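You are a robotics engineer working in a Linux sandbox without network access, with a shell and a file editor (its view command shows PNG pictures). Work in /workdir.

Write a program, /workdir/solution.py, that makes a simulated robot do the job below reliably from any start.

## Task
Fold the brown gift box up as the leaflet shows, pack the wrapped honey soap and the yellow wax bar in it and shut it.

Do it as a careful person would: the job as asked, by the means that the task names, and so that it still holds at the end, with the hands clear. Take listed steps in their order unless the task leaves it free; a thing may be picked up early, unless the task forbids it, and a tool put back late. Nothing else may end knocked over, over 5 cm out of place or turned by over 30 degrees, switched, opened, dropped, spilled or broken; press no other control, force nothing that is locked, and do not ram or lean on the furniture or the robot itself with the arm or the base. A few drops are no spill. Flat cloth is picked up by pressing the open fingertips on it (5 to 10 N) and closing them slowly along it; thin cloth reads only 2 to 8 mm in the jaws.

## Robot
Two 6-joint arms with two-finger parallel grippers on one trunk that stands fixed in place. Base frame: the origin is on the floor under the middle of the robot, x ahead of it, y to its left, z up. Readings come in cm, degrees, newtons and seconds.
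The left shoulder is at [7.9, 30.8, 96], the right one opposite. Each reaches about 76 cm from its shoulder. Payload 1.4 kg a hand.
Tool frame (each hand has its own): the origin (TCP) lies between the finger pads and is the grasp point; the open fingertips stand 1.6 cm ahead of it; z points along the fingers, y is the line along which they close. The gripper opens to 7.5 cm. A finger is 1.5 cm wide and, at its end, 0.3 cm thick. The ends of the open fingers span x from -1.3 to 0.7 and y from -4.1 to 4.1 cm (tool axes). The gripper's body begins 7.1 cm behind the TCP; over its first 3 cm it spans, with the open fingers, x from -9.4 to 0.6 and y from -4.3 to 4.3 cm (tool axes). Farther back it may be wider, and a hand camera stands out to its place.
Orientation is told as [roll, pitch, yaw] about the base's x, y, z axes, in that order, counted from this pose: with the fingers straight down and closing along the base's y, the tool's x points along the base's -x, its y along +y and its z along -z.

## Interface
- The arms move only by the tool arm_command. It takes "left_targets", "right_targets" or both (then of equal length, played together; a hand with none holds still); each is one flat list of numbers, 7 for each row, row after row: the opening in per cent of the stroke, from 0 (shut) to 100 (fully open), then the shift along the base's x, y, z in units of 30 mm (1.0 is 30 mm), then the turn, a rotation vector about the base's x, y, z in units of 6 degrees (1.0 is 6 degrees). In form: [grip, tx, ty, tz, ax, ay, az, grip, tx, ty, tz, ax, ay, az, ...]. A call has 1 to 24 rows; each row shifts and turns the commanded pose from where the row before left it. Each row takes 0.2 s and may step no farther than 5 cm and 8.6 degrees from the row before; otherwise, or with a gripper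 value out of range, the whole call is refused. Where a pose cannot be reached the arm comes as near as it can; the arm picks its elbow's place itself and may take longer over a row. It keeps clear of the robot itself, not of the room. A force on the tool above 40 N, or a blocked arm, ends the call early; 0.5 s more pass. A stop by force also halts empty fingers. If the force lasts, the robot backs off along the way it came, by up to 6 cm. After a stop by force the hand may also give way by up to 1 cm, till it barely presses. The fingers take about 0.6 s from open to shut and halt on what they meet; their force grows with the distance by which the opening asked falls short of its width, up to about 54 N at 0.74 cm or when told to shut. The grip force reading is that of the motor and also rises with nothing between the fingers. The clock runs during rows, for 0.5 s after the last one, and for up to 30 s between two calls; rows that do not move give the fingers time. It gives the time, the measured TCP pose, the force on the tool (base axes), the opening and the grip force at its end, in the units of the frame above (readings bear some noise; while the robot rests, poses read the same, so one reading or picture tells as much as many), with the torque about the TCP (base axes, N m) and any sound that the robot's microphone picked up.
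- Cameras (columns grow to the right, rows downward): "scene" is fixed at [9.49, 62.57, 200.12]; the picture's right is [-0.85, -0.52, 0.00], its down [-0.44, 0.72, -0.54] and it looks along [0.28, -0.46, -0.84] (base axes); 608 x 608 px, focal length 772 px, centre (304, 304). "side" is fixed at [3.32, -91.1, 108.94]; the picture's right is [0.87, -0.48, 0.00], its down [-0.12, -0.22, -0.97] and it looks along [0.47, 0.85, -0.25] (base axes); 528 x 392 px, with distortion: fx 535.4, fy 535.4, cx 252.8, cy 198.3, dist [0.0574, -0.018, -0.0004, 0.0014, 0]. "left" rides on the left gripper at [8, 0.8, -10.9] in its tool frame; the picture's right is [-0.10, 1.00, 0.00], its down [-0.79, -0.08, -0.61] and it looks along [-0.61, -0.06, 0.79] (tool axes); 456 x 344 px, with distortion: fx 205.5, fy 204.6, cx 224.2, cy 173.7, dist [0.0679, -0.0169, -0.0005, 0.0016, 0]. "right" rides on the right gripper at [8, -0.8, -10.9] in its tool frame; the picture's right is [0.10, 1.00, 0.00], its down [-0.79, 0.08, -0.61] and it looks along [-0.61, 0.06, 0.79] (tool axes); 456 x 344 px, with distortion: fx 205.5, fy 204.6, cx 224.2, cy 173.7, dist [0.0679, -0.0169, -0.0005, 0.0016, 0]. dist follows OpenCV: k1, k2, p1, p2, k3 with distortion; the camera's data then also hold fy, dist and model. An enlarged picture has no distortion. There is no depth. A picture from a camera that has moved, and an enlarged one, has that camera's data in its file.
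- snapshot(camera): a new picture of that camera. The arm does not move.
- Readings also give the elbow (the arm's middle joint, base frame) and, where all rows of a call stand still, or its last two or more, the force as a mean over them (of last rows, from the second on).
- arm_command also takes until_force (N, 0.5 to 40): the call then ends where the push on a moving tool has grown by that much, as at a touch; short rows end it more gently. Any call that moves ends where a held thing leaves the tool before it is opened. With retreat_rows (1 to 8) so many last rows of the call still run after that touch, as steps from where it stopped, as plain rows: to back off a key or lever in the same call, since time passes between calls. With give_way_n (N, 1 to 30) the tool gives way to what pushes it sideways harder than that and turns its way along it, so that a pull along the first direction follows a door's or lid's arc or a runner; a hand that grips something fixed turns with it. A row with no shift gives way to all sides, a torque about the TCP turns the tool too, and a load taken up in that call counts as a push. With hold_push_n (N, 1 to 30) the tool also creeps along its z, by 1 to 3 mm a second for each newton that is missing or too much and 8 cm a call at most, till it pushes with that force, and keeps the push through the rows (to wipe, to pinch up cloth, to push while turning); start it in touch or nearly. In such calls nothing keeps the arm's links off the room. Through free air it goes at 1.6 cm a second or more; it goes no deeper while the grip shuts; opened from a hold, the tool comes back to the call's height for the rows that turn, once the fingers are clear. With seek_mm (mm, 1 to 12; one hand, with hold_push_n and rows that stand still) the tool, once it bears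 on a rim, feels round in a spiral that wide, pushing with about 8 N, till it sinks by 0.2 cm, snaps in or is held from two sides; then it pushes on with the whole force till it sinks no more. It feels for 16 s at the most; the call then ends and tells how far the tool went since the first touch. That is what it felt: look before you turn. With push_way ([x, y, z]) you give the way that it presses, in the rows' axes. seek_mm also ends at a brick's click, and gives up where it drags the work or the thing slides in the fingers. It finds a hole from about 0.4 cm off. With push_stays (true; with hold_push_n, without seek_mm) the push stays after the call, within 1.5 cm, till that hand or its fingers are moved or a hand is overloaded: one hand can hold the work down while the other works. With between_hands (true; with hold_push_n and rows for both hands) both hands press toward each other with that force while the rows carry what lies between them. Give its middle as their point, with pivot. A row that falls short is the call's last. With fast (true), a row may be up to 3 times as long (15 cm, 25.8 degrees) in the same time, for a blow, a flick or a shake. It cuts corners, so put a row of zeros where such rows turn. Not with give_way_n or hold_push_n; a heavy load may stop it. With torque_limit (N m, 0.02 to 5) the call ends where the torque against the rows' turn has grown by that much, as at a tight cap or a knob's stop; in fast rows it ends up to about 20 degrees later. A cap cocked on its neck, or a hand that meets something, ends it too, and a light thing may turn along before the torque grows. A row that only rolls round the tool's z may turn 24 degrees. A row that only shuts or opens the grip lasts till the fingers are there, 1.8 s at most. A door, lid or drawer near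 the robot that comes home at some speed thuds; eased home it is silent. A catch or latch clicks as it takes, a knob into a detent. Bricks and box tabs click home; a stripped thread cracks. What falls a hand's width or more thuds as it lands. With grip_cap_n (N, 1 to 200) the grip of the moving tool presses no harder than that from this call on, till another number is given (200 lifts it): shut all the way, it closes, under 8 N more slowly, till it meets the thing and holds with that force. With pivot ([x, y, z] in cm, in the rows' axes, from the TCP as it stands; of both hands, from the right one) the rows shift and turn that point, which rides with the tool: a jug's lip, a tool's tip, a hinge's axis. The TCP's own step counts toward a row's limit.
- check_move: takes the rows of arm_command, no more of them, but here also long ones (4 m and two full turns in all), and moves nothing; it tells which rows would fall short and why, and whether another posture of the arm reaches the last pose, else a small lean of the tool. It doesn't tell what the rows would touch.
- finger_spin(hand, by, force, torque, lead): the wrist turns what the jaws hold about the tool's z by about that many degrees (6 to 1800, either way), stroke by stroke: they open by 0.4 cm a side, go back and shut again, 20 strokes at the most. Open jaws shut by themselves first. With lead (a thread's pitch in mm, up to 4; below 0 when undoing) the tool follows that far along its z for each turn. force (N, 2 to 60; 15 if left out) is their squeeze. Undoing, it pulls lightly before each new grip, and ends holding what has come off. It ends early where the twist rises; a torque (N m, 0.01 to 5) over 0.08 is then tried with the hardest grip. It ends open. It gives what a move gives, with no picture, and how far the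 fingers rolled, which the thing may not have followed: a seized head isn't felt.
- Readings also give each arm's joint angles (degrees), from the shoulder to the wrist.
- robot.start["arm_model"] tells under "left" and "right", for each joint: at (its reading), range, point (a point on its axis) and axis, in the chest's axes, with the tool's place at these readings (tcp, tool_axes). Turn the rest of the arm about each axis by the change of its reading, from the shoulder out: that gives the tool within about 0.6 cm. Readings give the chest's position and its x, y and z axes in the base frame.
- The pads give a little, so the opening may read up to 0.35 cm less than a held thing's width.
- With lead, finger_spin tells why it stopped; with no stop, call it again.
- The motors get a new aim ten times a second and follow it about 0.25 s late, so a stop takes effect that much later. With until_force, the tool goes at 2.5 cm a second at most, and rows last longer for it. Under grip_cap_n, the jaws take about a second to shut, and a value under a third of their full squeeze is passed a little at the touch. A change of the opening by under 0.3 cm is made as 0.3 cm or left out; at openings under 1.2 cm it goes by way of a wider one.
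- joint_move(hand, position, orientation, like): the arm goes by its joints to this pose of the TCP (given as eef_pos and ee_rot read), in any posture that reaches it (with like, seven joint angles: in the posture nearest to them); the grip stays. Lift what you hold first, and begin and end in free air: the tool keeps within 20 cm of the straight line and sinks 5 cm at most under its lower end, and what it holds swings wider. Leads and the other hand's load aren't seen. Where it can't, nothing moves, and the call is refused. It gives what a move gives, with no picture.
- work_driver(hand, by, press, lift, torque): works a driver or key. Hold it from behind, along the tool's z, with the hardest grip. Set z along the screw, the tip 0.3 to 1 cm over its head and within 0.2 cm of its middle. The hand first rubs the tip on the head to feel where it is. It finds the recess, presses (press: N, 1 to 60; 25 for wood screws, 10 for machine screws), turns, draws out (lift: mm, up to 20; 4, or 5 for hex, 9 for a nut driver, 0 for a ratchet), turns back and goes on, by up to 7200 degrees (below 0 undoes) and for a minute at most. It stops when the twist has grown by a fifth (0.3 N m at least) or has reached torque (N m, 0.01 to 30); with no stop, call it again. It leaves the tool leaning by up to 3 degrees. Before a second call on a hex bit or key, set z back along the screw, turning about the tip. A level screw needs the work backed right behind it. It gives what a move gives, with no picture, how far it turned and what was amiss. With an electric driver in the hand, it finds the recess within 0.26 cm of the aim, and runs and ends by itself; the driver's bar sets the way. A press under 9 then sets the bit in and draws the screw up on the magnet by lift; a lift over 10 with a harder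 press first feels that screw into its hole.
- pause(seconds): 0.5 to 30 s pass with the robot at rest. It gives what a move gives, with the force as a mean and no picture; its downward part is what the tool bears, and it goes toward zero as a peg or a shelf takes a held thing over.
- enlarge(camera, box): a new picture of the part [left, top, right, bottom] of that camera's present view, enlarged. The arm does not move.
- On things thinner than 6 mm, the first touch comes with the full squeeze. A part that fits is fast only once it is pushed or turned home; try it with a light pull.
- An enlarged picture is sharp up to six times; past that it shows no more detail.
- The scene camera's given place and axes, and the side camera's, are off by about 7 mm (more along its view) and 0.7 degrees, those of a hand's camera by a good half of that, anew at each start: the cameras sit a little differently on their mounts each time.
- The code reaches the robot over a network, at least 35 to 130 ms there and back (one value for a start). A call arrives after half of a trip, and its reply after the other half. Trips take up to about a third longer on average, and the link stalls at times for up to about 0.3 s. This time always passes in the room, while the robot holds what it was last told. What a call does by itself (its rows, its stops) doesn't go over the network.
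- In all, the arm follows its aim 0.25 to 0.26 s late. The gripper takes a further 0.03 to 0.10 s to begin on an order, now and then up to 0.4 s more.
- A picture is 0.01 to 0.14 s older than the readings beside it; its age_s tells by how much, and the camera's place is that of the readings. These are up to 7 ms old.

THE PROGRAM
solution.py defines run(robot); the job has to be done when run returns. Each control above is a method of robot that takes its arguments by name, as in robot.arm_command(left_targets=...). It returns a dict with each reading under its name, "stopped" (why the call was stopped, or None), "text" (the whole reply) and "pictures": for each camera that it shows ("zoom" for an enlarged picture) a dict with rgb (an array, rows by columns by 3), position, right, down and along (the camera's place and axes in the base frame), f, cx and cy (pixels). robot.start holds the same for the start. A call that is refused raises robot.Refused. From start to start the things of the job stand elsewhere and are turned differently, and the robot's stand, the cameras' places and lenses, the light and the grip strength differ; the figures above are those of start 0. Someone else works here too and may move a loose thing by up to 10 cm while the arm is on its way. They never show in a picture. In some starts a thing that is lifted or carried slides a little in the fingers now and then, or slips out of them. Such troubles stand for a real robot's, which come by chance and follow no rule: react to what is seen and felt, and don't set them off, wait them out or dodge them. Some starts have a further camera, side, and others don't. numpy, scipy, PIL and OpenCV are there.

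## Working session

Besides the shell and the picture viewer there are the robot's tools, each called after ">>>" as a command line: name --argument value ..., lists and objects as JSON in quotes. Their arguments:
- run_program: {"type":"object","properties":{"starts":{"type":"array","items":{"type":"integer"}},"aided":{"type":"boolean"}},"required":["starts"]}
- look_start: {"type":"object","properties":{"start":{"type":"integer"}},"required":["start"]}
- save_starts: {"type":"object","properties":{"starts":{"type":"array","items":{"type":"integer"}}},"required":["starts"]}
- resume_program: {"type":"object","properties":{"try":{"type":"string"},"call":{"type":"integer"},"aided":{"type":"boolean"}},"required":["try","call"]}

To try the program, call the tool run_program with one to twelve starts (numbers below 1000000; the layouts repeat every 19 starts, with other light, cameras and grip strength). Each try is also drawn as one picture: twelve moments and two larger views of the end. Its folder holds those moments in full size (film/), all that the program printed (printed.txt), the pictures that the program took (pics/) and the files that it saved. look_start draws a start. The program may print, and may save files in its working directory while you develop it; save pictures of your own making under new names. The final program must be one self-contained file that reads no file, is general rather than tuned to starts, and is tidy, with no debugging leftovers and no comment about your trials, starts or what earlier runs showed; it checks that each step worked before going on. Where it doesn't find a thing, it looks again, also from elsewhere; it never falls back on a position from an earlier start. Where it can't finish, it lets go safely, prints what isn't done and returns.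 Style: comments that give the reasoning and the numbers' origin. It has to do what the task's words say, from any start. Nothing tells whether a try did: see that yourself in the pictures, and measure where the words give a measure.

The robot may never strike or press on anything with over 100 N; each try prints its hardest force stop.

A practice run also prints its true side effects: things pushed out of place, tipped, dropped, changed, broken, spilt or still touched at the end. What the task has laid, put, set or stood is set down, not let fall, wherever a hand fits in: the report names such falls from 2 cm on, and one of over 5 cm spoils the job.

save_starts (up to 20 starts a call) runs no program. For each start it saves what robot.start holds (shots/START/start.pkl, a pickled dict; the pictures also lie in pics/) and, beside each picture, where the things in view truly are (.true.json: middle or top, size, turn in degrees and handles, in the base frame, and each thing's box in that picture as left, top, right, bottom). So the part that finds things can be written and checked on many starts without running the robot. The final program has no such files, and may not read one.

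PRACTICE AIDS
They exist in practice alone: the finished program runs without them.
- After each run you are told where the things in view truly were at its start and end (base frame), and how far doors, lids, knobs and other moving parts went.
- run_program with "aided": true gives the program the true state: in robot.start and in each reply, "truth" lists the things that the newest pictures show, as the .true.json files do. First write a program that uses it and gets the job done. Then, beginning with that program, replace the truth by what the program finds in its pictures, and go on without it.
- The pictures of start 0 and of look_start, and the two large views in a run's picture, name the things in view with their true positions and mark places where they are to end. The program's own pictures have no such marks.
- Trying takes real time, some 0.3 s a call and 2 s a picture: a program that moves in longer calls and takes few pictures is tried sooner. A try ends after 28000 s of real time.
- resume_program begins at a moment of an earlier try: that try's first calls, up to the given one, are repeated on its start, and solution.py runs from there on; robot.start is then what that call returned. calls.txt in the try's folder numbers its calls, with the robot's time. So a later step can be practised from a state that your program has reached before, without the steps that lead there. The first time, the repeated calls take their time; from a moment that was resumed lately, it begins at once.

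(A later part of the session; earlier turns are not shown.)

```bash
cd /workdir; cat fin/55_arrange.py
```

```text
# ======================================================================================
# Arranging the table. The hands lean well only from their own sides, so the blank is
# folded in two places: first with its lid to one side, then turned with its lid far.
# ======================================================================================

FLAT_RIM = RIM_POINT[::4] * (1, 1, 0)
BASE_RIM = RIM_POINT[np.abs(RIM_POINT[:, 1]) < 5.6][::3] * (1, 1, 0)    # with both walls up
# Spots to press on: the middles of the larger panels.
PRESS_SPOTS = np.array([(u * s, v, CARD) for s in (1, -1) for u, v in (
    (5, -8.5), (5, 0), (5, 8.5), (4.5, 17), (4, 25), (11.3, -8.3), (11.3, 8.3), (10.8, 17.5),
    (12.5, 0), (19, 0))])
PACKING_LEANS = (33, 30, 36, 26)    # at which the hand fits between the front wall and the lid


def route(table, start, goal, rim, middle=ZERO):
    """Poses from start to goal that keep a rim off the leaflet, and what that way costs.
    The way may bulge to any side."""
    turn, a, b = wrap(yaw_of(goal) - yaw_of(start)), apply(start, middle), apply(goal, middle)
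    shares = np.linspace(0, 1, 2 + int(norm(b - a) / 1.2 + abs(turn) / 4))
    straight = np.array([shifted(about(a, Z, s * turn), s * (b - a)) @ start for s in shares])
    rims, bow = np.array([apply(m, rim) for m in straight]), sin(180 * shares)[:, None]

    def cost(bulge):
        room = table.room(rims + (bow * bulge)[:, None]).min(axis=1)
        inside = table.inside(a + shares[:, None] * (b - a) + bow * bulge)
        return (np.mean(np.maximum(1.5 - room, 0) ** 2) * 10 + np.mean(np.maximum(7 - inside, 0) ** 2)
                + 0.1 * norm(bulge))

    bulge = min(block((-5, -2.5, 0, 3), (-6, -3, 0, 3, 6), (0,)), key=cost)
    return [shifted(m, k * bulge) for m, k in zip(straight, bow)], cost(bulge)


def choose_places(table, box):
    """Where to fold the walls, and where to do the rest: the poses that suit the arms best,
    with the floor on the table and room behind the box."""
    def second_cost(x):
        room = table.room(block((x + 6,), (-12, -6, 0, 6, 12), (0,))).min()
        return abs(x - 38) + 2 * max(0, 11 - room) + 3 * max(0, 8 - table.inside(x * X))

    second = on_table(min(np.arange(35, 40.1, 0.5), key=second_cost), 0, -90)

    def first_cost(place):
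        return (0.3 * abs(place[0, 3] - 33) + max(0, 8 - table.inside(place[:3, 3]))
                + 0.04 * abs(wrap(yaw_of(place) - yaw_of(box)))
                + route(table, box, place, FLAT_RIM, CENTROID)[1]
                + route(table, place, second, BASE_RIM)[1])

    return min((on_table(x, 0, yaw) for x in (31.5, 33, 34.5) for yaw in (5, 175)), key=first_cost), second


def pointing(arm, place):
    """The shut fingertip at a place. The farther that is, the more the hand has to lean."""
    away = (place - arm.points[1]) * (1, 1, 0)
    bearing = np.degrees(np.arctan2(away[1], away[0]))
    lean = np.interp(norm(away), (25, 40, 50, 60, 68), (0, 8, 20, 34, 43))
    return tool_at(place, rot(Z, bearing) @ rot(Y, -lean) @ rot(Z, -0.55 * bearing) @ DOWN)


def drag(hands, tracks):
    """Press a fingertip of each given arm on something and move it along its track. The pads
    grip (friction 1) better than things do on the cloth (0.7)."""
    paths = {arm: [pointing(arm, place) for place in track] for arm, track in tracks.items()}

    def all_move(waypoints, step):
        first, *second = (waypoints(arm, path) for arm, path in paths.items())
        hands.move(next(iter(paths)), *first, beside=sum(second, []), step=step)

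    def pulling(arm, path):
        return [To(m, force=6 * (0.7 * way - Z)) for m, way in zip(path[1:], unit(np.diff(tracks[arm], axis=0)))]

    for arm in paths:
        arm.bias = np.zeros(6)
    all_move(lambda arm, path: [To(shifted(path[0], 7 * Z), 0, ZERO, TIP)], 3)
    all_move(lambda arm, path: [shifted(path[0], Z)], 2)
    all_move(lambda arm, path: [path[0], To(force=-6 * Z)], 0.4)
    all_move(pulling, 3)
    # Lift from where the fingers are, not from where they were aimed, or they drag on.
    all_move(lambda arm, path: [To(hands.where(arm), force=-6 * Z), To(force=ZERO),
                                shifted(hands.where(arm), Z), shifted(hands.where(arm), 9 * Z)], 3)


def plan_stroke(job, way):
    """Two fingertip tracks, far apart, that carry the blank along as much of a way as can be."""
    hands, table = job.hands, job.table
    tracks = np.stack([apply(m, PRESS_SPOTS) for m in way], axis=1)
    usable = (table.inside(tracks) > 2.5) & (table.room(tracks) > 11) & (tracks[..., 0] > 26)
    left, right = (usable & (norm(tracks[..., :2] - arm.points[1, :2]) < 58)
                   & (arm.side * tracks[..., 1] > -9) for arm in hands.arms)
    apart = tracks[:, None, :, 1] - tracks[None, :, :, 1]
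    counts = np.cumprod(left[:, None] & right[None] & (apart > 19), axis=2).sum(axis=2)
    merit = counts + 0.2 * np.minimum(norm(tracks[:, None, 0] - tracks[None, :, 0]), 32)
    for best in np.argsort(-merit, axis=None)[:25]:
        pair = np.unravel_index(best, merit.shape)
        count = counts[pair]
        stroke = {arm: tracks[i, :count] for arm, i in zip(hands.arms, pair)}
        if count > 1 and all(arm.reaches([pointing(arm, p) for p in track[::-3]] + [pointing(arm, track[0])])
                             for arm, track in stroke.items()):
            return stroke, way[count - 1]
    raise Trouble("the hands find no hold on the blank")


def place_blank(job, goal, leeway=1):
    hands, eyes = job.hands, job.eyes
    for _ in range(8):
        miss = difference(goal, eyes.box)
        if norm(miss[:3]) < 1.2 * leeway and abs(miss[5]) < 4 * leeway:
            return
        stroke, end = plan_stroke(job, route(job.table, eyes.box, goal, FLAT_RIM, CENTROID)[0])
        log("stroke", *[t[i][:2] for t in stroke.values() for i in (0, -1)], "to", end[:2, 3], yaw_of(end))  #DEV
        drag(hands, stroke)
        eyes.expect(end)
        eyes.look(moved=3)
    raise Trouble("the blank does not follow the fingers")


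def grasp_on(bar, flip, lean):
    """The hand's pose in a bar's frame: across its width, the fingertips 0.75 over its bottom."""
    return tool_at((0.75 - bar.size[2] / 2) * Z, rot(Z, flip) @ rot(Y, -lean) @ DOWN)


def nearer_arm(hands, bar):
    return hands.left if bar.pose[1, 3] > 0 else hands.right


def corners_in_box(job, bar):
    """The u and v of a bar's four corners."""
    return apply(inverse(job.eyes.box) @ bar.pose, block((-1, 1), (-1, 1), (0,)) * bar.size / 2)[:, :2]


def in_box(job, bar):
    return bool(job.locked) and (np.abs(corners_in_box(job, bar).mean(axis=0)) < (SIDE, WALL)).all()


def plan_grasp(job, bar, leans, onward):
    """A grasp that is in reach, as are the poses to which onward(grasp) carries the bar."""
    arm = nearer_arm(job.hands, bar)
    for flip in sorted((0, 180), key=lambda flip: abs(wrap(yaw_of(bar.pose) + flip))):
        for lean in leans if abs(wrap(yaw_of(bar.pose) + flip)) < 100 else ():
            grasp = grasp_on(bar, flip, lean)
            poses = [m @ grasp for m in [shifted(bar.pose, 7 * Z), bar.pose] + onward(grasp)]
            body = np.array([apply(m, hand_parts(OPEN)[2]) for m in poses[:2]])
            if job.table.room(body).min() > -2 and job.hands.can_follow(arm, poses):
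                return grasp
    return None


def box_view(job, arm):
    """From here the hand's camera sees the whole floor of the box, and the hand clears the lid."""
    return job.eyes.box[0, 3] - 2.5, arm.side * job.eyes.box[1, 3] + 6, 12, 8, 10, 85


def look_for(job, bar, within=15):
    """Find a bar from where the hands are, else from a few other places at their own sides."""
    hands, eyes = job.hands, job.eyes
    arm = nearer_arm(hands, bar) if bar.pose is not None else hands.left
    if bar.find([eyes.shoot(arm.name)], eyes.shape, within):
        return
    park(hands, *hands.arms)
    pictures = [eyes.shoot("scene", np.array([45, 0, TABLE]), 60)]
    for arm in (arm, hands.other(arm)):
        for place in SIDE_VIEWS + (box_view(job, arm),) * bool(job.locked):
            if bar.find(pictures, eyes.shape):
                return park(hands, *hands.arms)
            hands.travel(arm, hand_pose(arm, *place))
            pictures.append(eyes.shoot(arm.name))
        park(hands, arm)
    if not bar.find(pictures, eyes.shape):
        raise Trouble(f"the {bar.name} was not found")


def pick_up(job, bar, leans, onward, gap=OPEN):
    """Grip a bar where it lies. Returns the arm and the grasp, or None if none is in reach."""
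    hands = job.hands
    for _ in range(4):
        arm, before = nearer_arm(hands, bar), bar.pose
        grasp = plan_grasp(job, bar, leans, onward)
        if grasp is None:
            return None
        # Someone may move the bar meanwhile, so look again from right above it. In the box
        # it can't be seen well from there, but it can't have gone far either.
        hover = shifted(bar.pose @ grasp, 7 * Z)
        arch = min(8, norm(difference(hover, arm.aim.pose)[:2]) / 2)
        hands.travel(arm, To(blend(arm.aim.pose, shifted(hover, arch * Z), 0.7), gap, ZERO, TIP), hover)
        if not in_box(job, bar):
            look_for(job, bar)
        if bar.pose[:3, 0] @ before[:3, 0] < 0:
            bar.pose = bar.pose @ pose(rot(Z, 180))
        miss = difference(shifted(bar.pose @ grasp, 7 * Z), arm.aim.pose)
        if norm(miss[:3]) > 1.5 or norm(miss[3:]) > 12:
            continue
        hands.move(arm, shifted(bar.pose @ grasp, 2.5 * Z), step=1.5)
        hands.settle(arm)
        hands.move(arm, bar.pose @ grasp, step=0.8)
        hands.settle(arm)
        if abs(hands.grip(arm, 0, 20) - bar.size[1]) < 0.6:
            arm.trail = [arm.aim.pose]
            return arm, grasp
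        let_loose(hands, arm, gap)
        look_for(job, bar)
    raise Trouble(f"the {bar.name} could not be gripped")


def carry(job, arm, bar, grasp, places, step):
    """Take the bar in the jaws through these places."""
    for place in places:
        job.hands.move(arm, place @ grasp, step=step)
        if job.hands.gap(arm) < bar.size[1] - 0.6:
            raise Trouble(f"the {bar.name} slipped out")
        arm.trail.append(arm.aim.pose)
        bar.pose = place
    job.hands.settle(arm)


def grasp_now(job, arm, bar, grasp, picture):
    """Measure how the bar lies in the fingers: it may have slid along them or swung."""
    tool = job.hands.where(arm)
    seen, quality = bar.fit([picture], panel_frames(job.eyes.shape), tool @ inverse(grasp), ways=(0, 2, 4))
    dev_held(bar, picture, tool, grasp, seen, quality)  #DEV
    return grasp


def let_loose(hands, arm, gap):
    arm.trail = []
    hands.grip(arm, min(gap, OPEN))
    hands.travel(arm, shifted(arm.aim.pose, 7 * Z), step=1.5)


def in_the_way(job, bar):
    """Does the bar lie where the card or the hands will come low over the table?"""
    zone = block(np.arange(22, 56), np.arange(-33, 34), (TABLE,))
    return bar.distance(zone).min() < 1 or bar.distance(job.swept).min() < 2.5


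def spare_places(job, bar):
    """Places at the bar's side of the table that are out of the way, the handiest first."""
    side, trial = nearer_arm(job.hands, bar).side, copy(bar)
    others = np.array([b.pose[:3, 3] for b in job.bars if b is not bar])
    spots = block(np.arange(30, 58, 2), side * np.arange(24, 50, 1.5), (TABLE,))
    for spot in sorted(spots, key=lambda spot: norm(spot - (40, side * 39, TABLE))):
        trial.pose = bar.lying(*spot[:2], 0)
        if (job.table.inside(spot) > 5 and job.table.room(spot) > 13 and norm(others - spot).min() > 12
                and not in_the_way(job, trial)):
            yield trial.pose


def draw_aside(job, bar):
    """Where a bar can't be gripped, draw it toward the hand's side with a fingertip on its top."""
    arm, top = nearer_arm(job.hands, bar), apply(bar.pose, bar.size * Z / 2)
    pull = unit((np.array([42, 32 * arm.side, 0]) - top) * (1, 1, 0))
    drag(job.hands, {arm: top + np.arange(0, 10, 1.2)[:, None] * pull})
    bar.pose = shifted(bar.pose, 8 * pull)
    look_for(job, bar)
    park(job.hands, arm)


def set_aside(job, bar):
    """Carry a bar, a centimetre over the table, to where it is out of the way and lies straight."""
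    hands = job.hands
    place = next(spare_places(job, bar), None)
    if place is None:
        raise Trouble(f"there is no room for the {bar.name}")

    def onward(grasp):
        goal = place @ pose(rot(Z, 0 if grasp[1, 1] > 0 else 180))
        return [shifted(blend(bar.pose, goal, share), Z) for share in np.linspace(0, 1, 5)] + [goal]

    held = pick_up(job, bar, (12, 0, 24, 32), onward)
    if not held:
        return draw_aside(job, bar)
    arm, grasp = held
    *over, goal = onward(grasp)
    carry(job, arm, bar, grasp, over, 2)
    grasp = grasp_now(job, arm, bar, grasp, job.eyes.shoot(arm.name))
    carry(job, arm, bar, grasp, [goal], 0.4)
    let_loose(hands, arm, bar.size[1] + 1.6)
    look_for(job, bar)
    park(hands, arm)


def arrange(job):
    """Find everything, set the bars aside and bring the blank to its first place."""
    hands, eyes = job.hands, job.eyes
    pictures = survey(hands, eyes, moved=30)
    job.table = Table(pictures, eyes.shape)
    eyes.ignore_floor(job.table.near_edge)
    job.bars = both_bars(job.table)
    for bar in job.bars:
        if not bar.find(pictures, eyes.shape):
            look_for(job, bar)
    first, job.place = choose_places(job.table, eyes.box)
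    job.first_place = first
    log("places", first[:2, 3], yaw_of(first), job.place[:2, 3])  #DEV
    job.swept = np.concatenate(
        [apply(m, FLAT_RIM) for m in route(job.table, eyes.box, first, FLAT_RIM, CENTROID)[0]]
        + [apply(m, BASE_RIM) for m in route(job.table, first, job.place, BASE_RIM)[0]])
    for bar in job.bars:
        for _ in range(4):
            if not in_the_way(job, bar) and plan_grasp(job, bar, PACKING_LEANS, lambda grasp: []) is not None:
                break
            set_aside(job, bar)
    eyes.look(moved=1)
    place_blank(job, first)
    # The fine work is done here, so this is where the arms should be known best.
    survey(hands, eyes, moved=0.3)
    place_blank(job, first)
    eyes.begin_folding()
```

```bash
cd /workdir; cat fin/60_walls.py fin/65_sides.py
```

```text
# ======================================================================================
# The front and back walls. A crease springs back to about 0.6 of the angle at which it
# was held for some 20 s, so every panel that is to stand by itself is folded well over.
# ======================================================================================

class Crease:
    """A frame on the table at a crease: e points out over the flap, w up, and t along the
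    crease, away from the robot. The fingers close across the crease."""

    def __init__(self, box, origin, out):
        self.origin, self.e = apply(box, (*origin, 0)), box[:3, :3] @ (*out, 0)
        along = np.cross(Z, self.e)
        self.t = along * np.sign(along[0])
        self.sense = np.sign(np.cross(self.t, self.e)[2])

    def pad(self, gap):
        """The end of the outer finger's pad; with a negative gap, of the inner finger's."""
        return TIP + self.sense * gap / 2 * Y

    def pose(self, e, w, lean, t=0, gap=0, back=0, swing=0):
        """That pad at a place. The hand leans outward and back, and swings toward the robot."""
        rotation = (rot(Z, swing * self.sense) @ axes(-sin(lean) * self.e - cos(lean) * Z, -self.t)
                    @ rot(Y, -back))
        return tool_at(self.origin + e * self.e + w * Z + t * self.t, rotation, self.pad(gap))

    def arc(self, angle, radius, lean, t=0):
        return self.pose(*polar((0, CARD / 2), angle, radius), lean, t)

    def inward(self, angle):
        """The way in which a flap at this angle is pushed to fold it further."""
        return cos(angle) * Z - sin(angle) * self.e

    def pushing(self, angle, radius, lean, moment, t=0):
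        """The fingertip on a flap's outer face, bearing a moment (N cm) of its crease."""
        inward, force = self.inward(angle), moment / radius
        # The fingers give 0.03 cm per N, and a leaning finger touches with its flank.
        clear = CARD / 2 + 0.3 * abs(cos(angle - 90 + lean)) - 0.03 * force
        return To(shifted(self.arc(angle, radius, lean, t), -clear * inward), 0, force * inward, TIP)


def back_crease(job):
    return Crease(job.eyes.box, (0, WALL), (0, 1))


def front_crease(job):
    return Crease(job.eyes.box, (0, -WALL), (0, -1))


def lid_and_front_arms(job):
    """While the lid points to one side: the arm on that side, and the other."""
    return job.hands.arms[::1 if job.eyes.box[1, 1] > 0 else -1]


def hold_down(hands, arm, at_height, force):
    """Set the shut fingertip on the card, slowly enough not to strike it, and press."""
    hands.travel(arm, To(at_height(8), 0, ZERO, TIP), at_height(1.2), step=2.5)
    hands.move(arm, at_height(CARD + 0.1), To(force=-6 * Z), step=0.4)
    hands.move(arm, To(force=-force * Z))


def let_go(hands, arm):
    """Ease off where the fingers are, which may be a little off where they were aimed."""
    arm.bias = np.zeros(6)
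    hands.move(arm, To(hands.where(arm), force=arm.aim.force * (0, 0, 0.5)), To(force=ZERO))


def hold_and_ease_off(hands, arm, crease, moment, t=0):
    """Keep a wall at 141 degrees till its crease has set, then follow it as it springs back."""
    hands.wait(25)
    arm.bias = np.zeros(6)
    hands.move(arm, *[crease.pushing(angle, 5, 52, moment * max(0, angle - 81) / 59, t)
                      for angle in np.linspace(140, 63, 6)], step=0.8)


def bend_tuck(job, tilt):
    """Flat card offers no hold from below. So one finger presses on the lid while the other
    squeezes the tuck's edge, and the hand tilts; that leaves room for a finger under it."""
    hands, arm = job.hands, lid_and_front_arms(job)[0]
    crease = Crease(job.eyes.box, (0, TUCK), (0, 1))

    def at(w, lean, gap=OPEN):
        return crease.pose(TUCK_END - TUCK + 0.4 - OPEN, w, lean, gap=-gap)

    # A lean of 3 degrees sets the outer finger on the cloth, one card lower than the inner.
    hands.travel(arm, To(at(7, 3), OPEN, ZERO, crease.pad(-OPEN)), at(1, 3), step=2.5)
    hands.settle(arm)
    hands.move(arm, at(CARD, 3), To(force=-6 * Z), step=0.4)
    hands.move(arm, To(force=-18 * Z))
    hands.move(arm, *[To(gap=gap) for gap in (7.1, 6.7, 6.3, 5.5, 0, 0, 0)], grip_cap_n=14)
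    gap = hands.gap(arm)
    log("tuck gap", gap)  #DEV
    hands.move(arm, To(at(CARD, -tilt, gap + 0.4), point=crease.pad(-gap)), turn=4)
    hands.move(arm, To(gap=OPEN, force=-6 * Z), To(force=ZERO), To(), grip_cap_n=200)
    hands.move(arm, at(1, -tilt), at(6, -tilt), step=2)
    hands.travel(arm, crease.pose(13, 9, 35))
    job.eyes.look(folds={"tuck": (0, 40)})


def fold_back_wall(job):
    """Lift back wall, lid and tuck as one, and fold the wall over while the floor is held."""
    hands, eyes = job.hands, job.eyes
    if eyes.angle("back") < 10:
        place_blank(job, job.first_place, leeway=2)
    arm, holder = lid_and_front_arms(job)
    for tilt in (22, 30, 30, 30, 30):
        if eyes.angle("tuck") + eyes.angle("lid") + 4 * eyes.angle("back") < 12:
            bend_tuck(job, tilt)
    crease, length = back_crease(job), TUCK_END - WALL
    # A leaning finger that presses much harder than this digs into the card.
    hold_down(hands, holder, lambda w: crease.pose(-8.8, w, -52), 14)
    # The finger hovers: sliding on the cloth, it would stick and jump.
    hands.travel(arm, To(crease.pose(length + 1.2, 5, 45), 0, ZERO, TIP), crease.pose(length + 1.2, 1.3, 45))
    hands.move(arm, crease.pose(length + 1.2, 0.5, 45), step=0.4)
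    hands.settle(arm, 2)
    hands.move(arm, crease.pose(length - 0.3, 0.5, 45),
               To(crease.pose(length - 1.3, 0.65, 45), force=-1.5 * crease.e), step=0.4)
    hands.move(arm, *[To(crease.arc(angle, radius, lean), force=1.3 * crease.inward(angle))
                      for angle, radius, lean in ((8, 20.5, 55), (20, 19.8, 62), (35, 19.5, 62),
                                                  (50, 19.5, 62), (65, 19.5, 62), (80, 19, 62))], step=1.2)
    eyes.expect_angles({"back": 70, "lid": 12})
    if eyes.glance(folds={"back": (0, 100)}) and eyes.angle("back") < 50:
        raise Trouble("the finger did not get under the lid")
    # Down to the wall itself, so that only its own crease bends.
    hands.move(arm, *[crease.pushing(78, radius, 62, 22) for radius in (15, 10, 7, 5)], step=1)
    hands.push_along(arm, [crease.pushing(angle, 5, lean, moment) for angle, lean, moment in (
        (85, 60, 22), (95, 60, 22), (107, 55, 22), (118, 50, 22), (128, 45, 22), (135, 40, 22),
        (139, 40, 24), (141, 40, 28))])
    peek(job, "b140")  #DEV
    hold_and_ease_off(hands, arm, crease, 22)
    hands.move(arm, To(crease.pose(9, 9, 50), force=ZERO), crease.pose(16, 12, 40))
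    let_go(hands, holder)
    hands.move(holder, crease.pose(-10, 3, -52), crease.pose(-20, 8, -45))
    park(hands, arm, holder)
    eyes.expect_angles({"back": 82, "lid": 0})
    eyes.look(folds={"back": (0, 110)})


def fold_front_wall(job):
    """Tip the box back by its lid, put a finger under the front wall, and fold that over."""
    hands, eyes = job.hands, job.eyes
    holder, arm = lid_and_front_arms(job)
    back, front, t = back_crease(job), front_crease(job), -1.8
    # The spot on the tuck's inner face, 2 cm under its edge.
    spot = apply(panel_frames(eyes.shape)[INDEX["tuck"]], (0, TUCK_END - 2, CARD + 0.15)) - back.origin
    angle, radius = np.degrees(np.arctan2(spot[2], spot @ back.e)), norm(spot)
    # The crease gives way down to about 75 degrees before the floor leaves the table.
    tipping = 13 + max(0, eyes.angle("back") - 75)
    e, w = polar((0, 0), angle + 12, radius)
    hands.travel(holder, To(back.pose(e + 12, 26, 25), 0, ZERO, TIP), back.pose(e, 26, 20), back.pose(e, w, 20))
    hands.move(holder, back.arc(angle, radius, 20), back.arc(angle - tipping, radius, 20), step=0.5)
    hands.travel(arm, To(front.pose(10, 6, 50, t), 0, ZERO, TIP))
    eyes.expect_angles({"floor": 8, "back": 70})
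    if eyes.glance(folds={"floor": (0, 25), "back": (45, 95)}) and eyes.angle("floor") < 4.5:
        raise Trouble("the box did not tip")
    front = front_crease(job)
    hands.move(arm, front.pose(8.5, 3, 50, t), front.pose(8, 0.9, 50, t), step=1.5)
    hands.move(arm, front.pose(5, 0.9, 50, t), step=0.6)
    hands.move(holder, back.arc(angle + 2, radius, 20), step=0.6)
    hands.move(holder, back.pose(-2, 17, 15, 2.2))
    # The two fingers keep 4 cm apart along the crease, to pass each other.
    back = back_crease(job)
    hold_down(hands, holder, lambda w: back.pose(0.3 * w - 4.8, w, 18, 2.2), 20)
    hands.push_along(arm, [front.pushing(angle, 5, 52, moment, t) for angle, moment in (
        (20, 24), (35, 18), (50, 18), (65, 18), (80, 18), (95, 18), (110, 18), (125, 18), (132, 18),
        (136, 19), (139, 20), (141, 24))])
    peek(job, "f140")  #DEV
    hold_and_ease_off(hands, arm, front, 17, t)
    hands.move(arm, To(front.pose(7, 8, 45), force=ZERO))
    let_go(hands, holder)
    hands.move(holder, back.pose(-4, 8, 15, 2.2), back.pose(-6, 14, 10))
    park(hands, arm)
    eyes.expect_angles({"floor": 0, "front": 82})
    eyes.look(folds={"front": (0, 110), "back": (45, 110)})


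def slide_box(job, arm, grasp):
    """With the front wall in the jaws, slide the box to its second place."""
    way = route(job.table, job.eyes.box, job.place, BASE_RIM)[0]
    job.hands.move(arm, *[shifted(m @ grasp, 0.3 * Z) for m in way], step=1.5, turn=5)
    job.hands.settle(arm, 2)
    job.eyes.expect(job.place)


def pinch(hands, arm, force):
    """Shut the jaws on one layer of card."""
    if not 0.05 < hands.grip(arm, 0, force) < 0.6:
        raise Trouble("the fingers missed the card")


def turn_box(job):
    """Only the hand on the lid's side has enough turn left in its wrist for this."""
    hands, eyes, arm = job.hands, job.eyes, lid_and_front_arms(job)[0]
    if abs(wrap(yaw_of(eyes.box) - yaw_of(job.place))) < 25:
        return put_back(job)
    over = front_crease(job).pose(3.5 * cos(eyes.angle("front")), 3.5, 0, 3)
    hands.travel(arm, To(shifted(over, 6.5 * Z), 4, ZERO, TIP), over, step=1.5)
    pinch(hands, arm, 20)
    slide_box(job, arm, inverse(eyes.box) @ over)
    hands.grip(arm, 4)
    hands.travel(arm, shifted(arm.aim.pose, 9 * Z))
    park(hands, arm)
    eyes.look(moved=2, folds={"front": (55, 110), "back": (45, 110)})


# ======================================================================================
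# Ears and side walls. The lid now points away from the robot, and each hand works on the
# flaps of its own side while the other holds the box.
# ======================================================================================

def side_crease(job, arm):
    return Crease(job.eyes.box, (-arm.side * SIDE, 0), (-arm.side, 0))


def loose_walls(job):
    """The first finished side holds both walls upright."""
    return {} if job.locked else {"front": (55, 110), "back": (45, 110)}


def fold_ear(job, arm, wall):
    """Push an ear in from outside, low down where the wall is stiff, and on into the box."""
    hands, crease = job.hands, side_crease(job, arm)
    way, lean = (1, 62) if wall == "back" else (-1, 58)

    def at(e, depth, w=1.9):
        return crease.pose(e, w, lean, way * (WALL + 0.13 - depth), swing=swing)

    # At the front, the hand's camera comes near the robot; less swing keeps it off.
    outside = -2 - 4 * cos(job.eyes.angle(wall))
    for swing in (30,) if wall == "back" else (10, 5, 0, -5):
        approach = [at(10, 2, 6), at(7.5, 0), at(6.5, outside), at(3, outside)]
        if hands.can_follow(arm, approach, lean=10):
            break
    log("ear swing", swing)  #DEV
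    hands.travel(arm, To(approach[0], 0, ZERO, TIP), *approach[1:], step=2)
    # The path ends with the ear at about 135 degrees; the push turns with the ear.
    hands.push_along(arm, [
        To(at(e, depth), force=-force * (way * cos(angle) * crease.t + sin(angle) * crease.e))
        for e, depth, angle, force in ((3, 0, 0, 1.5), (3, 1.5, 20, 2), (2, 2.9, 45, 2), (0, 3.1, 80, 2.3),
                                       (-2, 3.1, 100, 2.3), (-3.3, 3.1, 110, 2.3))])
    hands.wait(20)
    arm.bias = np.zeros(6)
    hands.move(arm, To(at(0, 3.1), force=ZERO), at(4, 3.1), at(8, 3, 4), step=1)
    hands.move(arm, at(10, 3, 9))
    ear = f"{arm.name} {wall} ear"
    job.eyes.expect_angles({ear: 85})
    job.eyes.look(folds={**loose_walls(job), ear: (0, 110)})


def fold_ears(job, arm):
    hands, holder = job.hands, job.hands.other(arm)
    put_back(job)
    crease = side_crease(job, holder)

    def at(w, e=-6.5):
        return crease.pose(e + 0.4 * w, w, 22, -2.6, back=8)

    hands.travel(holder, To(at(12, 1), 0, ZERO, TIP))
    hold_down(hands, holder, at, 16)
    for wall in ("front", "back"):
        if job.eyes.angle(f"{arm.name} {wall} ear") < 68:
            fold_ear(job, arm, wall)
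    let_go(hands, holder)
    hands.move(holder, at(9, -7.5), at(12, 1))
    park(hands, arm, holder)
    job.eyes.look(folds=loose_walls(job))


def front_grasp(arm, wall):
    """In the box's frame: the hand on its own half of the front wall, holding it at an angle."""
    out = -arm.side * X
    return tool_at(4.4 * out + (0, -WALL - 3.6 * cos(wall), 3.7),
                   rot(X, 90 - wall) @ axes(-sin(25) * out - cos(25) * Z, out))


def out_of_place(job, leeway=1):
    miss = difference(job.place, job.eyes.box)
    return norm(miss[:3]) > 1.2 * leeway or abs(miss[5]) > 3 * leeway


def take_front_wall(job, arm):
    """Pinch the front wall, and put the box back if it has shifted. Returns the hand's pose."""
    hands, eyes = job.hands, job.eyes
    grasp = front_grasp(arm, 90 if job.locked else 87)
    seen = eyes.box @ shifted(grasp, -1.8 * cos(eyes.angle("front")) * Y)
    hands.travel(arm, To(shifted(seen, 7 * Z), 4, ZERO, TIP), step=2.5)
    hands.move(arm, seen, step=1.5)
    hands.settle(arm)
    hands.move(arm, To(eyes.box @ grasp, 2))
    pinch(hands, arm, 200)
    if out_of_place(job):
        slide_box(job, arm, grasp)
        hands.travel(arm, eyes.box @ grasp)
        eyes.look(moved=1.5, folds=loose_walls(job))
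    return arm.aim.pose


def leave_front_wall(hands, arm):
    hands.move(arm, To(force=ZERO))
    hands.grip(arm, 4)
    hands.travel(arm, shifted(arm.aim.pose, 8 * Z), step=1.5)
    park(hands, arm)


def put_back(job):
    """Before work for which the front wall is not taken anyway: put a shifted box back."""
    if out_of_place(job, 1.7):
        arm = job.hands.left if job.eyes.box[1, 3] > 0 else job.hands.right
        take_front_wall(job, arm)
        leave_front_wall(job.hands, arm)
        job.eyes.look(moved=1.5, folds=loose_walls(job))


def tipped(box, deg):
    """The motion that tips the box about its back edge, raising the front."""
    return about(apply(box, (0, WALL + 0.1, 0)), -box[:3, 0], deg)


def raise_side(job, arm, grasp):
    """The holder tips the box, so that a finger gets under the side flap and can lift it."""
    hands, eyes, holder = job.hands, job.eyes, job.hands.other(arm)
    crease, outer = side_crease(job, arm), arm.name + " outer"

    def at(e, w):
        return crease.pose(e, w, 50, -3.2)

    hands.move(holder, tipped(eyes.box, 12) @ grasp, step=0.5, turn=3)
    hands.travel(arm, To(at(16, 5), 0, ZERO, TIP), step=2.5)
    hands.move(arm, at(15.5, 0.8), step=1.5)
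    hands.move(arm, at(12, 0.8), step=0.8)
    hands.move(holder, grasp, To(force=-12 * Z), step=0.5, turn=3)
    eyes.expect_angles({outer: 4})
    eyes.glance(moved=1, folds={**loose_walls(job), outer: (0, 20)})
    crease = side_crease(job, arm)
    hands.push_along(arm, [To(at(*polar((0, 0.1), angle, 11.2)), force=1.3 * crease.inward(angle))
                           for angle in (15, 35, 55, 75, 90)])
    arm.bias = np.zeros(6)
    hands.move(arm, *[To(at(*polar((0, 0.1), angle, 11.2)), force=ZERO) for angle in (70, 50, 35)],
               at(15, 6), at(15, 13), step=1.5)
    eyes.expect_angles({outer: 38})
    eyes.look(folds={**loose_walls(job), outer: (0, 80)})
    if eyes.angle(outer) < 20:
        raise Trouble("the finger did not get under the side flap")


def right_back_wall(job, arm):
    """Friction in the crease keeps the back wall anywhere from 60 to 83 degrees. Unless it is
    near the top of that, its ears stand too high for the side walls to be rolled over them."""
    hands, crease = job.hands, side_crease(job, arm)

    def behind_wing(e, angle):
        t, w = polar((WALL + 0.8, 0), angle, 12.5)
        return crease.pose(e, w, 62, t, swing=10)

    low = min(job.eyes.angle("back") - 12, 66)
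    hands.travel(arm, To(behind_wing(14, 75), 0, ZERO, TIP), behind_wing(9, low), behind_wing(2.8, low), step=2)
    hands.move(arm, *[behind_wing(2.8, angle) for angle in (70, 80, 93)], step=0.7)
    hands.move(arm, behind_wing(2.8, 75), behind_wing(8, 75), step=1)
    hands.move(arm, crease.pose(16, 12, 50, -3))
    job.eyes.expect_angles({"back": 82})
    job.eyes.look(folds=loose_walls(job))


def roll_side(job, arm):
    """Stand the side flap up and roll its inner wall over the ears, with the open hand astride
    the wall; then squeeze the two walls together and press them down till the tabs click."""
    hands, crease = job.hands, side_crease(job, arm)

    def at(e, w, lean=50, gap=0):
        # Leaning back as it comes upright keeps the wrist off the lid.
        return crease.pose(e, w, lean, -3, -gap, back=18 * (1 - lean / 50))

    def rolled(angle, radius, lean, gap=None, clear=0):
        """The inner finger on the inner wall at this angle to the table; where no gap is given,
        the outer finger stays just clear of the outer wall."""
        e, w = polar(polar((0, HEIGHT + CARD / 2), min(angle - 20, 160), 0.68), angle, radius)
        e, w = e + CARD / 2 * sin(angle) + 0.3 * (angle < 180), w - CARD / 2 * cos(angle)
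        gap, push = gap or clear - e, 3.5 * crease.inward(angle)
        return To(at(e, w, lean, gap), gap, push if angle <= 200 else push * Z, crease.pad(-gap))

    under = min(job.eyes.angle(arm.name + " outer") - 6, 60)
    hands.travel(arm, To(at(16, 12), 0, ZERO, TIP), at(15, 5, 58), at(*polar((0, 0), under, 10.5), 58), step=2)
    hands.push_along(arm, [To(at(*polar((0, 0.1), angle, 11)), force=1.1 * crease.inward(angle))
                           for angle in (max(55, under + 8), 75, 90, 98)])
    hands.push_along(arm, [rolled(120, 4.5, 40, 2), rolled(140, 4.5, 28, 4), rolled(160, 4.3, 14, 6),
                           rolled(180, 4.2, 4, 6.2)])
    hands.push_along(arm, [rolled(angle, radius, 0, clear=clear) for angle, radius, clear in (
        (195, 4.1, 1), (210, 4, 0.6), (225, 3.9, 0.3), (240, 3.9, 0.14), (252, 4, 0.14))], each=1)
    peek(job, "die")  #DEV
    # The finished wall is 0.96 thick. The tabs rub on the floor and get there in jerks.
    hands.move(arm, To(at(-0.82, 2.6, 0, 0.96), 1.6, ZERO, crease.pad(-0.96)))
    for _ in range(4):
        gap = hands.grip(arm, 0)
        log("die gap", gap)  #DEV
        if gap < 1.02:
            break
        hands.grip(arm, gap + 0.6)
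    hands.grip(arm, 0, 10)
    hands.move(arm, To(force=-21 * Z))
    hands.move(arm, To(force=ZERO))
    hands.grip(arm, 3)
    hands.travel(arm, at(-1.8, 9, 0, 3), step=1)
    park(hands, arm)


def press_side(job, arm):
    """Press on top of a rolled wall whose tabs have entered their slots but not clicked."""
    hands, crease = job.hands, side_crease(job, arm)
    rotation = axes(-sin(8) * crease.e - cos(8) * Z, crease.e)     # the fingertip lies across it

    def at(w):
        return tool_at(crease.origin - 0.35 * crease.e - crease.t + (HEIGHT + 0.45 + w) * Z, rotation)

    hands.travel(arm, To(at(5), 0, ZERO, TIP), at(1))
    hands.settle(arm)
    hands.move(arm, at(0), To(force=-5 * Z), step=0.4)
    hands.move(arm, To(force=-22 * Z), To())
    let_go(hands, arm)
    hands.travel(arm, at(6))
    park(hands, arm)


def side_folds(job, arm):
    """The top is too narrow to be measured; the inner wall's angle takes up its error."""
    return {**loose_walls(job), arm.name + " outer": (0, 95), arm.name + " top": (0, 0),
            arm.name + " inner": (0, 180)}


def fold_side(job, arm):
    hands, eyes, holder = job.hands, job.eyes, job.hands.other(arm)
    outer, top, inner = (f"{arm.name} {name}" for name in ("outer", "top", "inner"))
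    clicks = hands.clicks + 2       # one for each tab
    if eyes.angle(outer) < 83:
        grasp = take_front_wall(job, holder)
        if eyes.angle(outer) < 20:
            raise_side(job, arm, grasp)
        else:
            hands.move(holder, To(force=-12 * Z))
        if eyes.angle("back") < 79:
            right_back_wall(job, arm)
        roll_side(job, arm)
        leave_front_wall(hands, holder)
        eyes.expect_angles({outer: 90, top: 80, inner: 100})
        eyes.look(moved=1.5, folds=side_folds(job, arm) if hands.clicks < clicks else loose_walls(job))
    if hands.clicks < clicks and eyes.angle(outer) > 83:
        press_side(job, arm)
    if hands.clicks >= clicks:
        job.locked.append(arm)
        eyes.lock({outer: 90, top: 84, inner: 96, f"{arm.name} front ear": 90, f"{arm.name} back ear": 90})
        eyes.look(folds={"front": (85, 91), "back": (80, 91)})
```

```bash
cd /workdir; cat fin/70_pack.py fin/75_lid.py fin/90_run.py
```

```text
# ======================================================================================
# Packing. The bars lie side by side, front to back, clear of the wings and the tuck.
# ======================================================================================

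def packed(job, bar):
    """The wings come down as far in as u = 7.1, the tuck as far as v = -4.7."""
    u, v = corners_in_box(job, bar).T
    return bar in job.laid_in and np.abs(u).max() < 6.9 and v.min() > -4.7 and v.max() < WALL + 1


def slot_for(job, bar):
    """The u at which to lay a bar: on the side where it comes from, unless that is taken.
    It leaves 2 cm between the bars, for a finger."""
    side = -nearer_arm(job.hands, bar).side
    for other in job.bars:
        if other is not bar and in_box(job, other):
            side = -np.sign(corners_in_box(job, other)[:, 0].mean())
    return side * (5.35 - bar.size[1] / 2)


def look_in_box(job, arm, bars):
    hands, eyes = job.hands, job.eyes
    hands.travel(arm, To(hand_pose(arm, *box_view(job, arm)), OPEN))
    eyes.glance()
    missing = [bar for bar in bars if not bar.find(eyes.pictures, eyes.shape, within=12)]
    park(hands, arm)
    for bar in missing:
        look_for(job, bar)


def pack(job, bar):
    hands, eyes = job.hands, job.eyes
    job.laid_in.discard(bar)
    put_back(job)
    slot, side, inside = slot_for(job, bar), nearer_arm(hands, bar).side, in_box(job, bar)
    if not inside and (np.abs(corners_in_box(job, bar)) - (SIDE, WALL)).max(axis=1).min() < 5:
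        return draw_aside(job, bar)     # there is no room for a finger between it and the box

    def way(grasp):
        """Low over the table till near the box, over its side wall, and down its middle."""
        return [eyes.box @ pose(rot(Z, 90 if grasp[1, 1] > 0 else -90), (u, v, w + bar.size[2] / 2))
                for u, v, w in ((-side * 21, -1.5, 1), (-side * 19, -1.5, 8), (slot, -1.5, 8), (slot, 0, 7.6),
                                (slot, 0, 1.2), (slot, 0.35, 0.8), (slot, 0.35, CARD))]

    def onward(grasp):
        return [shifted(bar.pose, Z)] + way(grasp)[4 * inside:]

    def look_again(grasp):
        eyes.glance()
        return grasp_now(job, arm, bar, grasp, eyes.pictures[hands.arms.index(arm)])

    held = pick_up(job, bar, PACKING_LEANS, onward, bar.size[1] + 1.4 if inside else OPEN)
    if not held:
        return set_aside(job, bar)
    arm, grasp = held
    carry(job, arm, bar, grasp, onward(grasp)[:2], 2)
    if not inside:
        grasp = look_again(grasp)
        carry(job, arm, bar, grasp, way(grasp)[1:4], 2)
        grasp = look_again(grasp)
    carry(job, arm, bar, grasp, way(grasp)[4:6], 1)
    carry(job, arm, bar, grasp, way(grasp)[6:], 0.3)
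    arm.trail = []
    hands.grip(arm, bar.size[1] + 1)
    job.laid_in.add(bar)
    hands.travel(arm, *[place @ grasp for place in way(grasp)[4:1:-1]], step=1.5)
    hands.travel(arm, shifted(arm.aim.pose, 4 * Z + 6 * side * Y))
    look_in_box(job, arm, job.laid_in)
    eyes.look()


# ======================================================================================
# The lid. Its wings must stand a little past square to find their way into the box.
# ======================================================================================

LID_LENGTH = TUCK - LID
LID_FOLDS = {"lid": (-10, 92), "tuck": (0, 116)}


def lid_frame(job, angle=None):
    """On the lid's crease: x along u, y up the lid, z out of its inner face."""
    shape = job.eyes.shape.copy()
    if angle is not None:
        shape[3 + INDEX["lid"]] = angle
    return panel_frames(shape)[INDEX["lid"]] @ pose(position=(0, LID, CARD / 2))


def tuck_frame(job, lid, tuck):
    """The same on the tuck's crease, for these angles of lid and tuck."""
    return lid_frame(job, lid) @ pose(rot(X, tuck), LID_LENGTH * Y)


def from_side(out, lean, up=Z):
    """The hand leans outward from up, with its fins pointing inward."""
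    return axes(-sin(lean) * out - cos(lean) * up, out)


def fold_wing(job, arm):
    """Sweep a wing round with one finger till it lies nearly flat on the lid."""
    hands, eyes, holder = job.hands, job.eyes, job.hands.other(arm)
    wing, grasp = arm.name + " wing", take_front_wall(job, holder)
    # The push on the wing is high up and would lift the front, so the holder leans on that.
    hands.move(holder, To(force=-14 * Z), about(apply(grasp, TIP), eyes.box[:3, 0], -4) @ grasp)
    eyes.glance()
    crease, lid = side_crease(job, arm), lid_frame(job)

    def at(angle, force=0):
        frame = lid @ pose(rot(Y, arm.side * angle), (-arm.side * WING, 4.7, 0))
        swing = np.interp(angle, (0, 60, 130), (0, 10, 30))
        rotation = from_side(cos(swing) * crease.e - sin(swing) * crease.t, 72)
        return To(tool_at(apply(frame, (-arm.side * 3.9, 0, -0.4)), rotation), 0, force * frame[:3, 2], TIP)

    first = eyes.angle(wing) - 25
    start = at(first).pose
    hands.travel(arm, To(shifted(start, 8 * crease.e + 4 * Z), 0, ZERO, TIP), shifted(start, 4 * crease.e),
                 start, step=2)
    hands.settle(arm)
    hands.push_along(arm, [at(angle, 3.5 if angle < 50 else 3) for angle in (*range(5, 146, 20), 168)
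                           if angle > first], each=1, step=0.8, gain=0.5)
    hands.wait(20)
    arm.bias = np.zeros(6)
    hands.move(arm, at(150, 2.5), at(130, 1.6), at(110, 0.8), at(90), at(65), step=0.8)
    hands.move(arm, shifted(arm.aim.pose, 6 * crease.e + 3 * Z))
    park(hands, arm)
    hands.move(holder, grasp)
    leave_front_wall(hands, holder)
    eyes.expect_angles({wing: 100})
    eyes.look(folds={wing: (0, 130)})


def fold_tuck(job, arm):
    """Pinch the tuck and turn it about its crease. It is folded only so far that it will still
    spring against the front wall, which is what keeps the lid shut."""
    hands, eyes, holder = job.hands, job.eyes, job.hands.other(arm)
    take_front_wall(job, holder)
    hands.move(holder, To(force=-14 * Z))
    eyes.glance()
    out, lid, tuck = side_crease(job, arm).e, eyes.angle("lid"), eyes.angle("tuck")

    def at(lid, tuck):
        frame = tuck_frame(job, lid, tuck)
        return tool_at(apply(frame, (-arm.side * 4.8, 4.3, 0)), from_side(out, 42, frame[:3, 1]))

    def drawn_back(by, aside=0):
        return shifted(grasp, aside * out - by * grasp[:3, 2])

    grasp = at(lid, tuck)
    hands.travel(arm, To(drawn_back(7, 3), 4, ZERO, TIP), drawn_back(4), grasp, step=2)
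    hands.settle(arm)
    pinch(hands, arm, 30)
    # The lid is held back a little, so that its own crease doesn't bend instead.
    hands.move(arm, *[at(*angles) for angles in np.linspace((lid, tuck), (-6, 88), 10)], step=1, turn=5)
    hands.wait(10)
    hands.move(arm, at(-4, 79), at(-2, 66), at(0, 55), step=1, turn=5)
    hands.grip(arm, 3)
    grasp = arm.aim.pose
    hands.travel(arm, drawn_back(5), drawn_back(5, 6), step=1.5)
    park(hands, arm)
    leave_front_wall(hands, holder)
    eyes.expect_angles({"tuck": 48})
    eyes.look(folds=LID_FOLDS)


def shut_lid(job, arm):
    """The open hand holds the lid's bend between its fingertips: the near one keeps the tuck
    turned in while the far one brings the lid down. The other hand backs the box."""
    hands, eyes, holder = job.hands, job.eyes, job.hands.other(arm)
    if eyes.angle("lid") > 66:
        return press_lid(job, arm)
    put_back(job)
    out, crease = side_crease(job, arm).e, side_crease(job, holder)
    far_side = np.sign(from_side(out, 22)[:3, 1] @ crease.t) * Y

    def behind(clear):
        return crease.pose(1 - SIDE, 5.2, 55, WALL + 0.95 + clear, swing=-5)

    def turned(lean):
        return rot(eyes.box[:3, 0], lean) @ from_side(out, 22)

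    def astride(lid, tuck, radius, lean, on_tuck=0, on_lid=0, wide=0, clear=0):
        """A fingertip's corner stands out by 0.25 cm toward a level face."""
        base, flap = lid_frame(job, lid), tuck_frame(job, lid, tuck)
        near = apply(flap, (0, radius, -CARD / 2 - 0.25 * abs(flap[2, 2]) - clear))
        depth = (near - base[:3, 3]) @ base[:3, 2] + CARD / 2 + 0.25 * abs(base[2, 2])
        gap = min(OPEN, depth / max(-turned(lean) @ far_side @ base[:3, 2], 0.01) + wide)
        pad = TIP - gap / 2 * far_side
        return To(tool_at(near, turned(lean), pad), gap, on_tuck * flap[:3, 2] + on_lid * base[:3, 2], pad)

    def pressing(lid, along, lean, gap, force):
        base, pad = lid_frame(job, lid), TIP + gap / 2 * far_side
        return To(tool_at(apply(base, (0, along, -0.39)), turned(lean), pad), gap, force * base[:3, 2], pad)

    way_in = [shifted(behind(2), 14 * crease.e + 8 * Z), shifted(behind(2), 8 * crease.e + 2 * Z), behind(2)]
    hands.travel(holder, To(way_in[0], 0, ZERO, TIP), *way_in[1:], step=2)
    hands.move(holder, behind(-0.2), step=0.6)
    hands.settle(holder)
    start = astride(eyes.angle("lid"), eyes.angle("tuck"), 4.8, 5, wide=9, clear=1)
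    hands.travel(arm, To(shifted(start.pose, 4 * Z + 10 * out), OPEN, ZERO, start.point),
                 shifted(start.pose, 3 * Z), start, step=2)
    hands.settle(arm)
    # Pushing the tuck bends the lid's crease by up to 10 degrees as well.
    lid = min(eyes.angle("lid"), 38)
    hands.push_along(arm, [astride(lid + 5, 60, 4.8, 5, 1.3, wide=9), astride(lid + 8, 72, 4.8, 5, 2.5, wide=9),
                           astride(lid + 9, 85, 4.7, 5, 3.5, wide=9), astride(lid + 9, 98, 4.5, 3, 4, wide=3),
                           astride(lid + 10, 110, 4.2, 0, 4.3, wide=0.5)], each=1, gain=0.5)
    hands.move(holder, To(force=-1.5 * crease.t))
    # The tuck's edge passes the front wall's top at a lid angle of 58 degrees. At 114 degrees
    # the tuck rests on the wings, and then it clears that wall by 0.8 cm.
    hands.push_along(arm, [astride(*row) for row in (
        (22, 114, 4.2, 2, 3.5, 1.5), (35, 115, 4.2, 8, 3.5, 2), (46, 116, 4.2, 14, 3.5, 2.5),
        (55, 116, 4.1, 18, 3.5, 3), (62, 114, 3.9, 20, 3.5, 3), (67, 113, 3.7, 20, 3, 3.5))
        if row[0] > lid + 5], each=1, gain=0.5)
    peek(job, "lid67")  #DEV
    # The near finger lets go, and rises clear of the front wall before it opens wide.
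    gap = arm.aim.gap
    along = apply(inverse(lid_frame(job, 67)) @ arm.aim.pose, TIP + gap / 2 * far_side)[1]
    arm.bias = np.zeros(6)
    hands.move(arm, pressing(67, along, 20, gap + 0.5, 4.5))
    hands.move(holder, To(force=ZERO))
    hands.move(arm, pressing(69, along, 2, gap + 0.8, 5), pressing(71, along, 2, OPEN, 5), step=0.6, turn=4)
    peek(job, "opened")  #DEV
    hands.push_along(arm, [pressing(angle, along + 0.5, 2, OPEN, force)
                           for angle, force in ((78, 5), (85, 5), (91, 8))], each=1, gain=0.5)
    hands.wait(25)
    let_go(hands, arm)
    hands.move(arm, shifted(arm.aim.pose, 7 * Z), step=0.6)
    park(hands, arm)
    hands.travel(holder, *way_in[::-1], step=2)
    park(hands, holder)
    eyes.expect_angles({"lid": 90, "tuck": 90})
    eyes.look(moved=2, folds=LID_FOLDS)


def press_lid(job, arm):
    """Press a lid home whose tuck is inside, with one fingertip near its front edge."""
    hands, eyes = job.hands, job.eyes

    def at(lid, clear=0):
        return tool_at(apply(lid_frame(job, lid), (0, 8.5, -0.3)) + clear * Z, leaning(arm, 10))

    hands.travel(arm, To(at(70, 6), 0, ZERO, TIP), at(eyes.angle("lid"), 1))
    hands.move(arm, at(90), To(force=-9 * Z), step=0.4)
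    hands.wait(30)
    let_go(hands, arm)
    hands.move(arm, at(90, 7), step=0.8)
    park(hands, arm)
    eyes.expect_angles({"lid": 90, "tuck": 90})
    eyes.look(moved=1, folds=LID_FOLDS)


# ======================================================================================
# The job: the leaflet's steps in their order, each checked and, if need be, done again.
# ======================================================================================

# What a step is called, what does it, what tells that it is done, and what looks anew at
# all that it may have moved.
Step = namedtuple("Step", "name do done review")


class Job:
    def __init__(self, robot):
        self.hands = Hands(robot)
        self.eyes = Eyes(self.hands)
        self.table = self.first_place = self.place = self.swept = None
        self.bars, self.laid_in = [], set()
        self.locked = []        # the arms on whose sides the wall has clicked home


def withdraw(job):
    """Get both hands out of whatever they were doing, dropping nothing."""
    hands = job.hands
    for arm in hands.arms:
        let_go(hands, arm)
        trail, arm.trail = arm.trail, []
        if trail and hands.gap(arm) > 1:     # a bar is still held: take it back and lay it down
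            hands.travel(arm, *trail[::-1], step=1)
        if hands.gap(arm) > arm.aim.gap + 0.1:
            hands.grip(arm, min(hands.gap(arm) + 1.4, OPEN))
    for arm in hands.arms:
        tool = arm.aim.pose
        if norm(difference(tool, hand_pose(arm, *ASIDE))[:3]) > 3:
            # Back along the fingers, then up over the standing lid, which is 22 cm high.
            back = shifted(tool, -8 * tool[:3, 2])
            hands.travel(arm, back, shifted(back, max(0, TABLE + 25 - back[2, 3]) * Z), step=1.5)
        park(hands, arm)


def find_box(job, folds):
    """Look for the box from the parking places and, failing that, from others."""
    hands = job.hands
    for place in (ASIDE, *SIDE_VIEWS):
        for arm in hands.arms:
            hands.travel(arm, hand_pose(arm, *place))
        if job.eyes.glance(3, folds) or job.eyes.absorb(job.eyes.pictures, 30, folds):
            return park(hands, *hands.arms)
    raise Trouble("the box was not found")


def steps(job):
    eyes, left, right = job.eyes, job.hands.left, job.hands.right

    def folding(name, do, least, *panels, **loose):
        """Done when these panels stand at least at that angle."""
        folds = {**loose, **{panel: (0, 115) for panel in panels}}
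        return Step(name, do, lambda: all(eyes.angle(panel) > least for panel in panels),
                    lambda: find_box(job, {**loose_walls(job), **folds}))

    def packing(bar):
        def review():
            find_box(job, {})
            look_for(job, bar)
        return Step(f"pack the {bar.name}", partial(pack, job, bar), partial(packed, job, bar), review)

    # The least angles lie some 15 degrees under those at which a well folded panel stays.
    yield Step("lay the blank out", partial(arrange, job), lambda: not eyes.calibrating, lambda: None)
    yield folding("fold the back wall", partial(fold_back_wall, job), 60, "back", front=(0, 0), tuck=(0, 50))
    yield folding("fold the front wall", partial(fold_front_wall, job), 66, "front")
    yield Step("turn the box", partial(turn_box, job), lambda: not out_of_place(job, 1.7),
               lambda: find_box(job, loose_walls(job)))
    for arm in (right, left):
        yield folding(f"fold the {arm.name} ears", partial(fold_ears, job, arm), 68,
                      f"{arm.name} front ear", f"{arm.name} back ear")
    for arm in (right, left):
        yield Step(f"lock the {arm.name} side", partial(fold_side, job, arm), lambda: arm in job.locked,
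                   lambda: find_box(job, side_folds(job, arm)))
    yield from map(packing, job.bars)
    for arm in (right, left):
        yield folding(f"fold the {arm.name} wing", partial(fold_wing, job, arm), 88, f"{arm.name} wing")
    yield folding("fold the tuck", partial(fold_tuck, job, left), 36, "tuck", lid=(-10, 40))
    yield Step("shut the lid", partial(shut_lid, job, left),
               lambda: eyes.angle("lid") > 83 and eyes.angle("tuck") > 80, lambda: find_box(job, LID_FOLDS))


def attempt(job, step, tries=5):
    """Do a step till it is seen to be done. After any mishap, withdraw and look afresh."""
    upset = False
    for left in range(tries, -1, -1):
        try:
            if upset:
                withdraw(job)
                step.review()
                upset = False
            if step.done():
                return True
            if left:
                log("STEP", step.name, tries - left)  #DEV
                step.do()
        except Exception as mishap:
            print(f"Trying to {step.name}: {mishap}.")
            dev_mishap(job, mishap)  #DEV
            upset = True
    return False


def run(robot):
    job = Job(robot)
    for step in steps(job):
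        if skip_step():  #DEV
            continue  #DEV
        if not attempt(job, step):
            print(f"Not done: could not {step.name}; the steps after that were left undone.")
            log("GAVE UP", step.name)  #DEV
            try:
                withdraw(job)
            except Trouble as trouble:
                print(f"The hands could not be withdrawn: {trouble}.")
            return
        if end_step(job):  #DEV
            return  #DEV
    print("The box is folded, packed and shut.")
```

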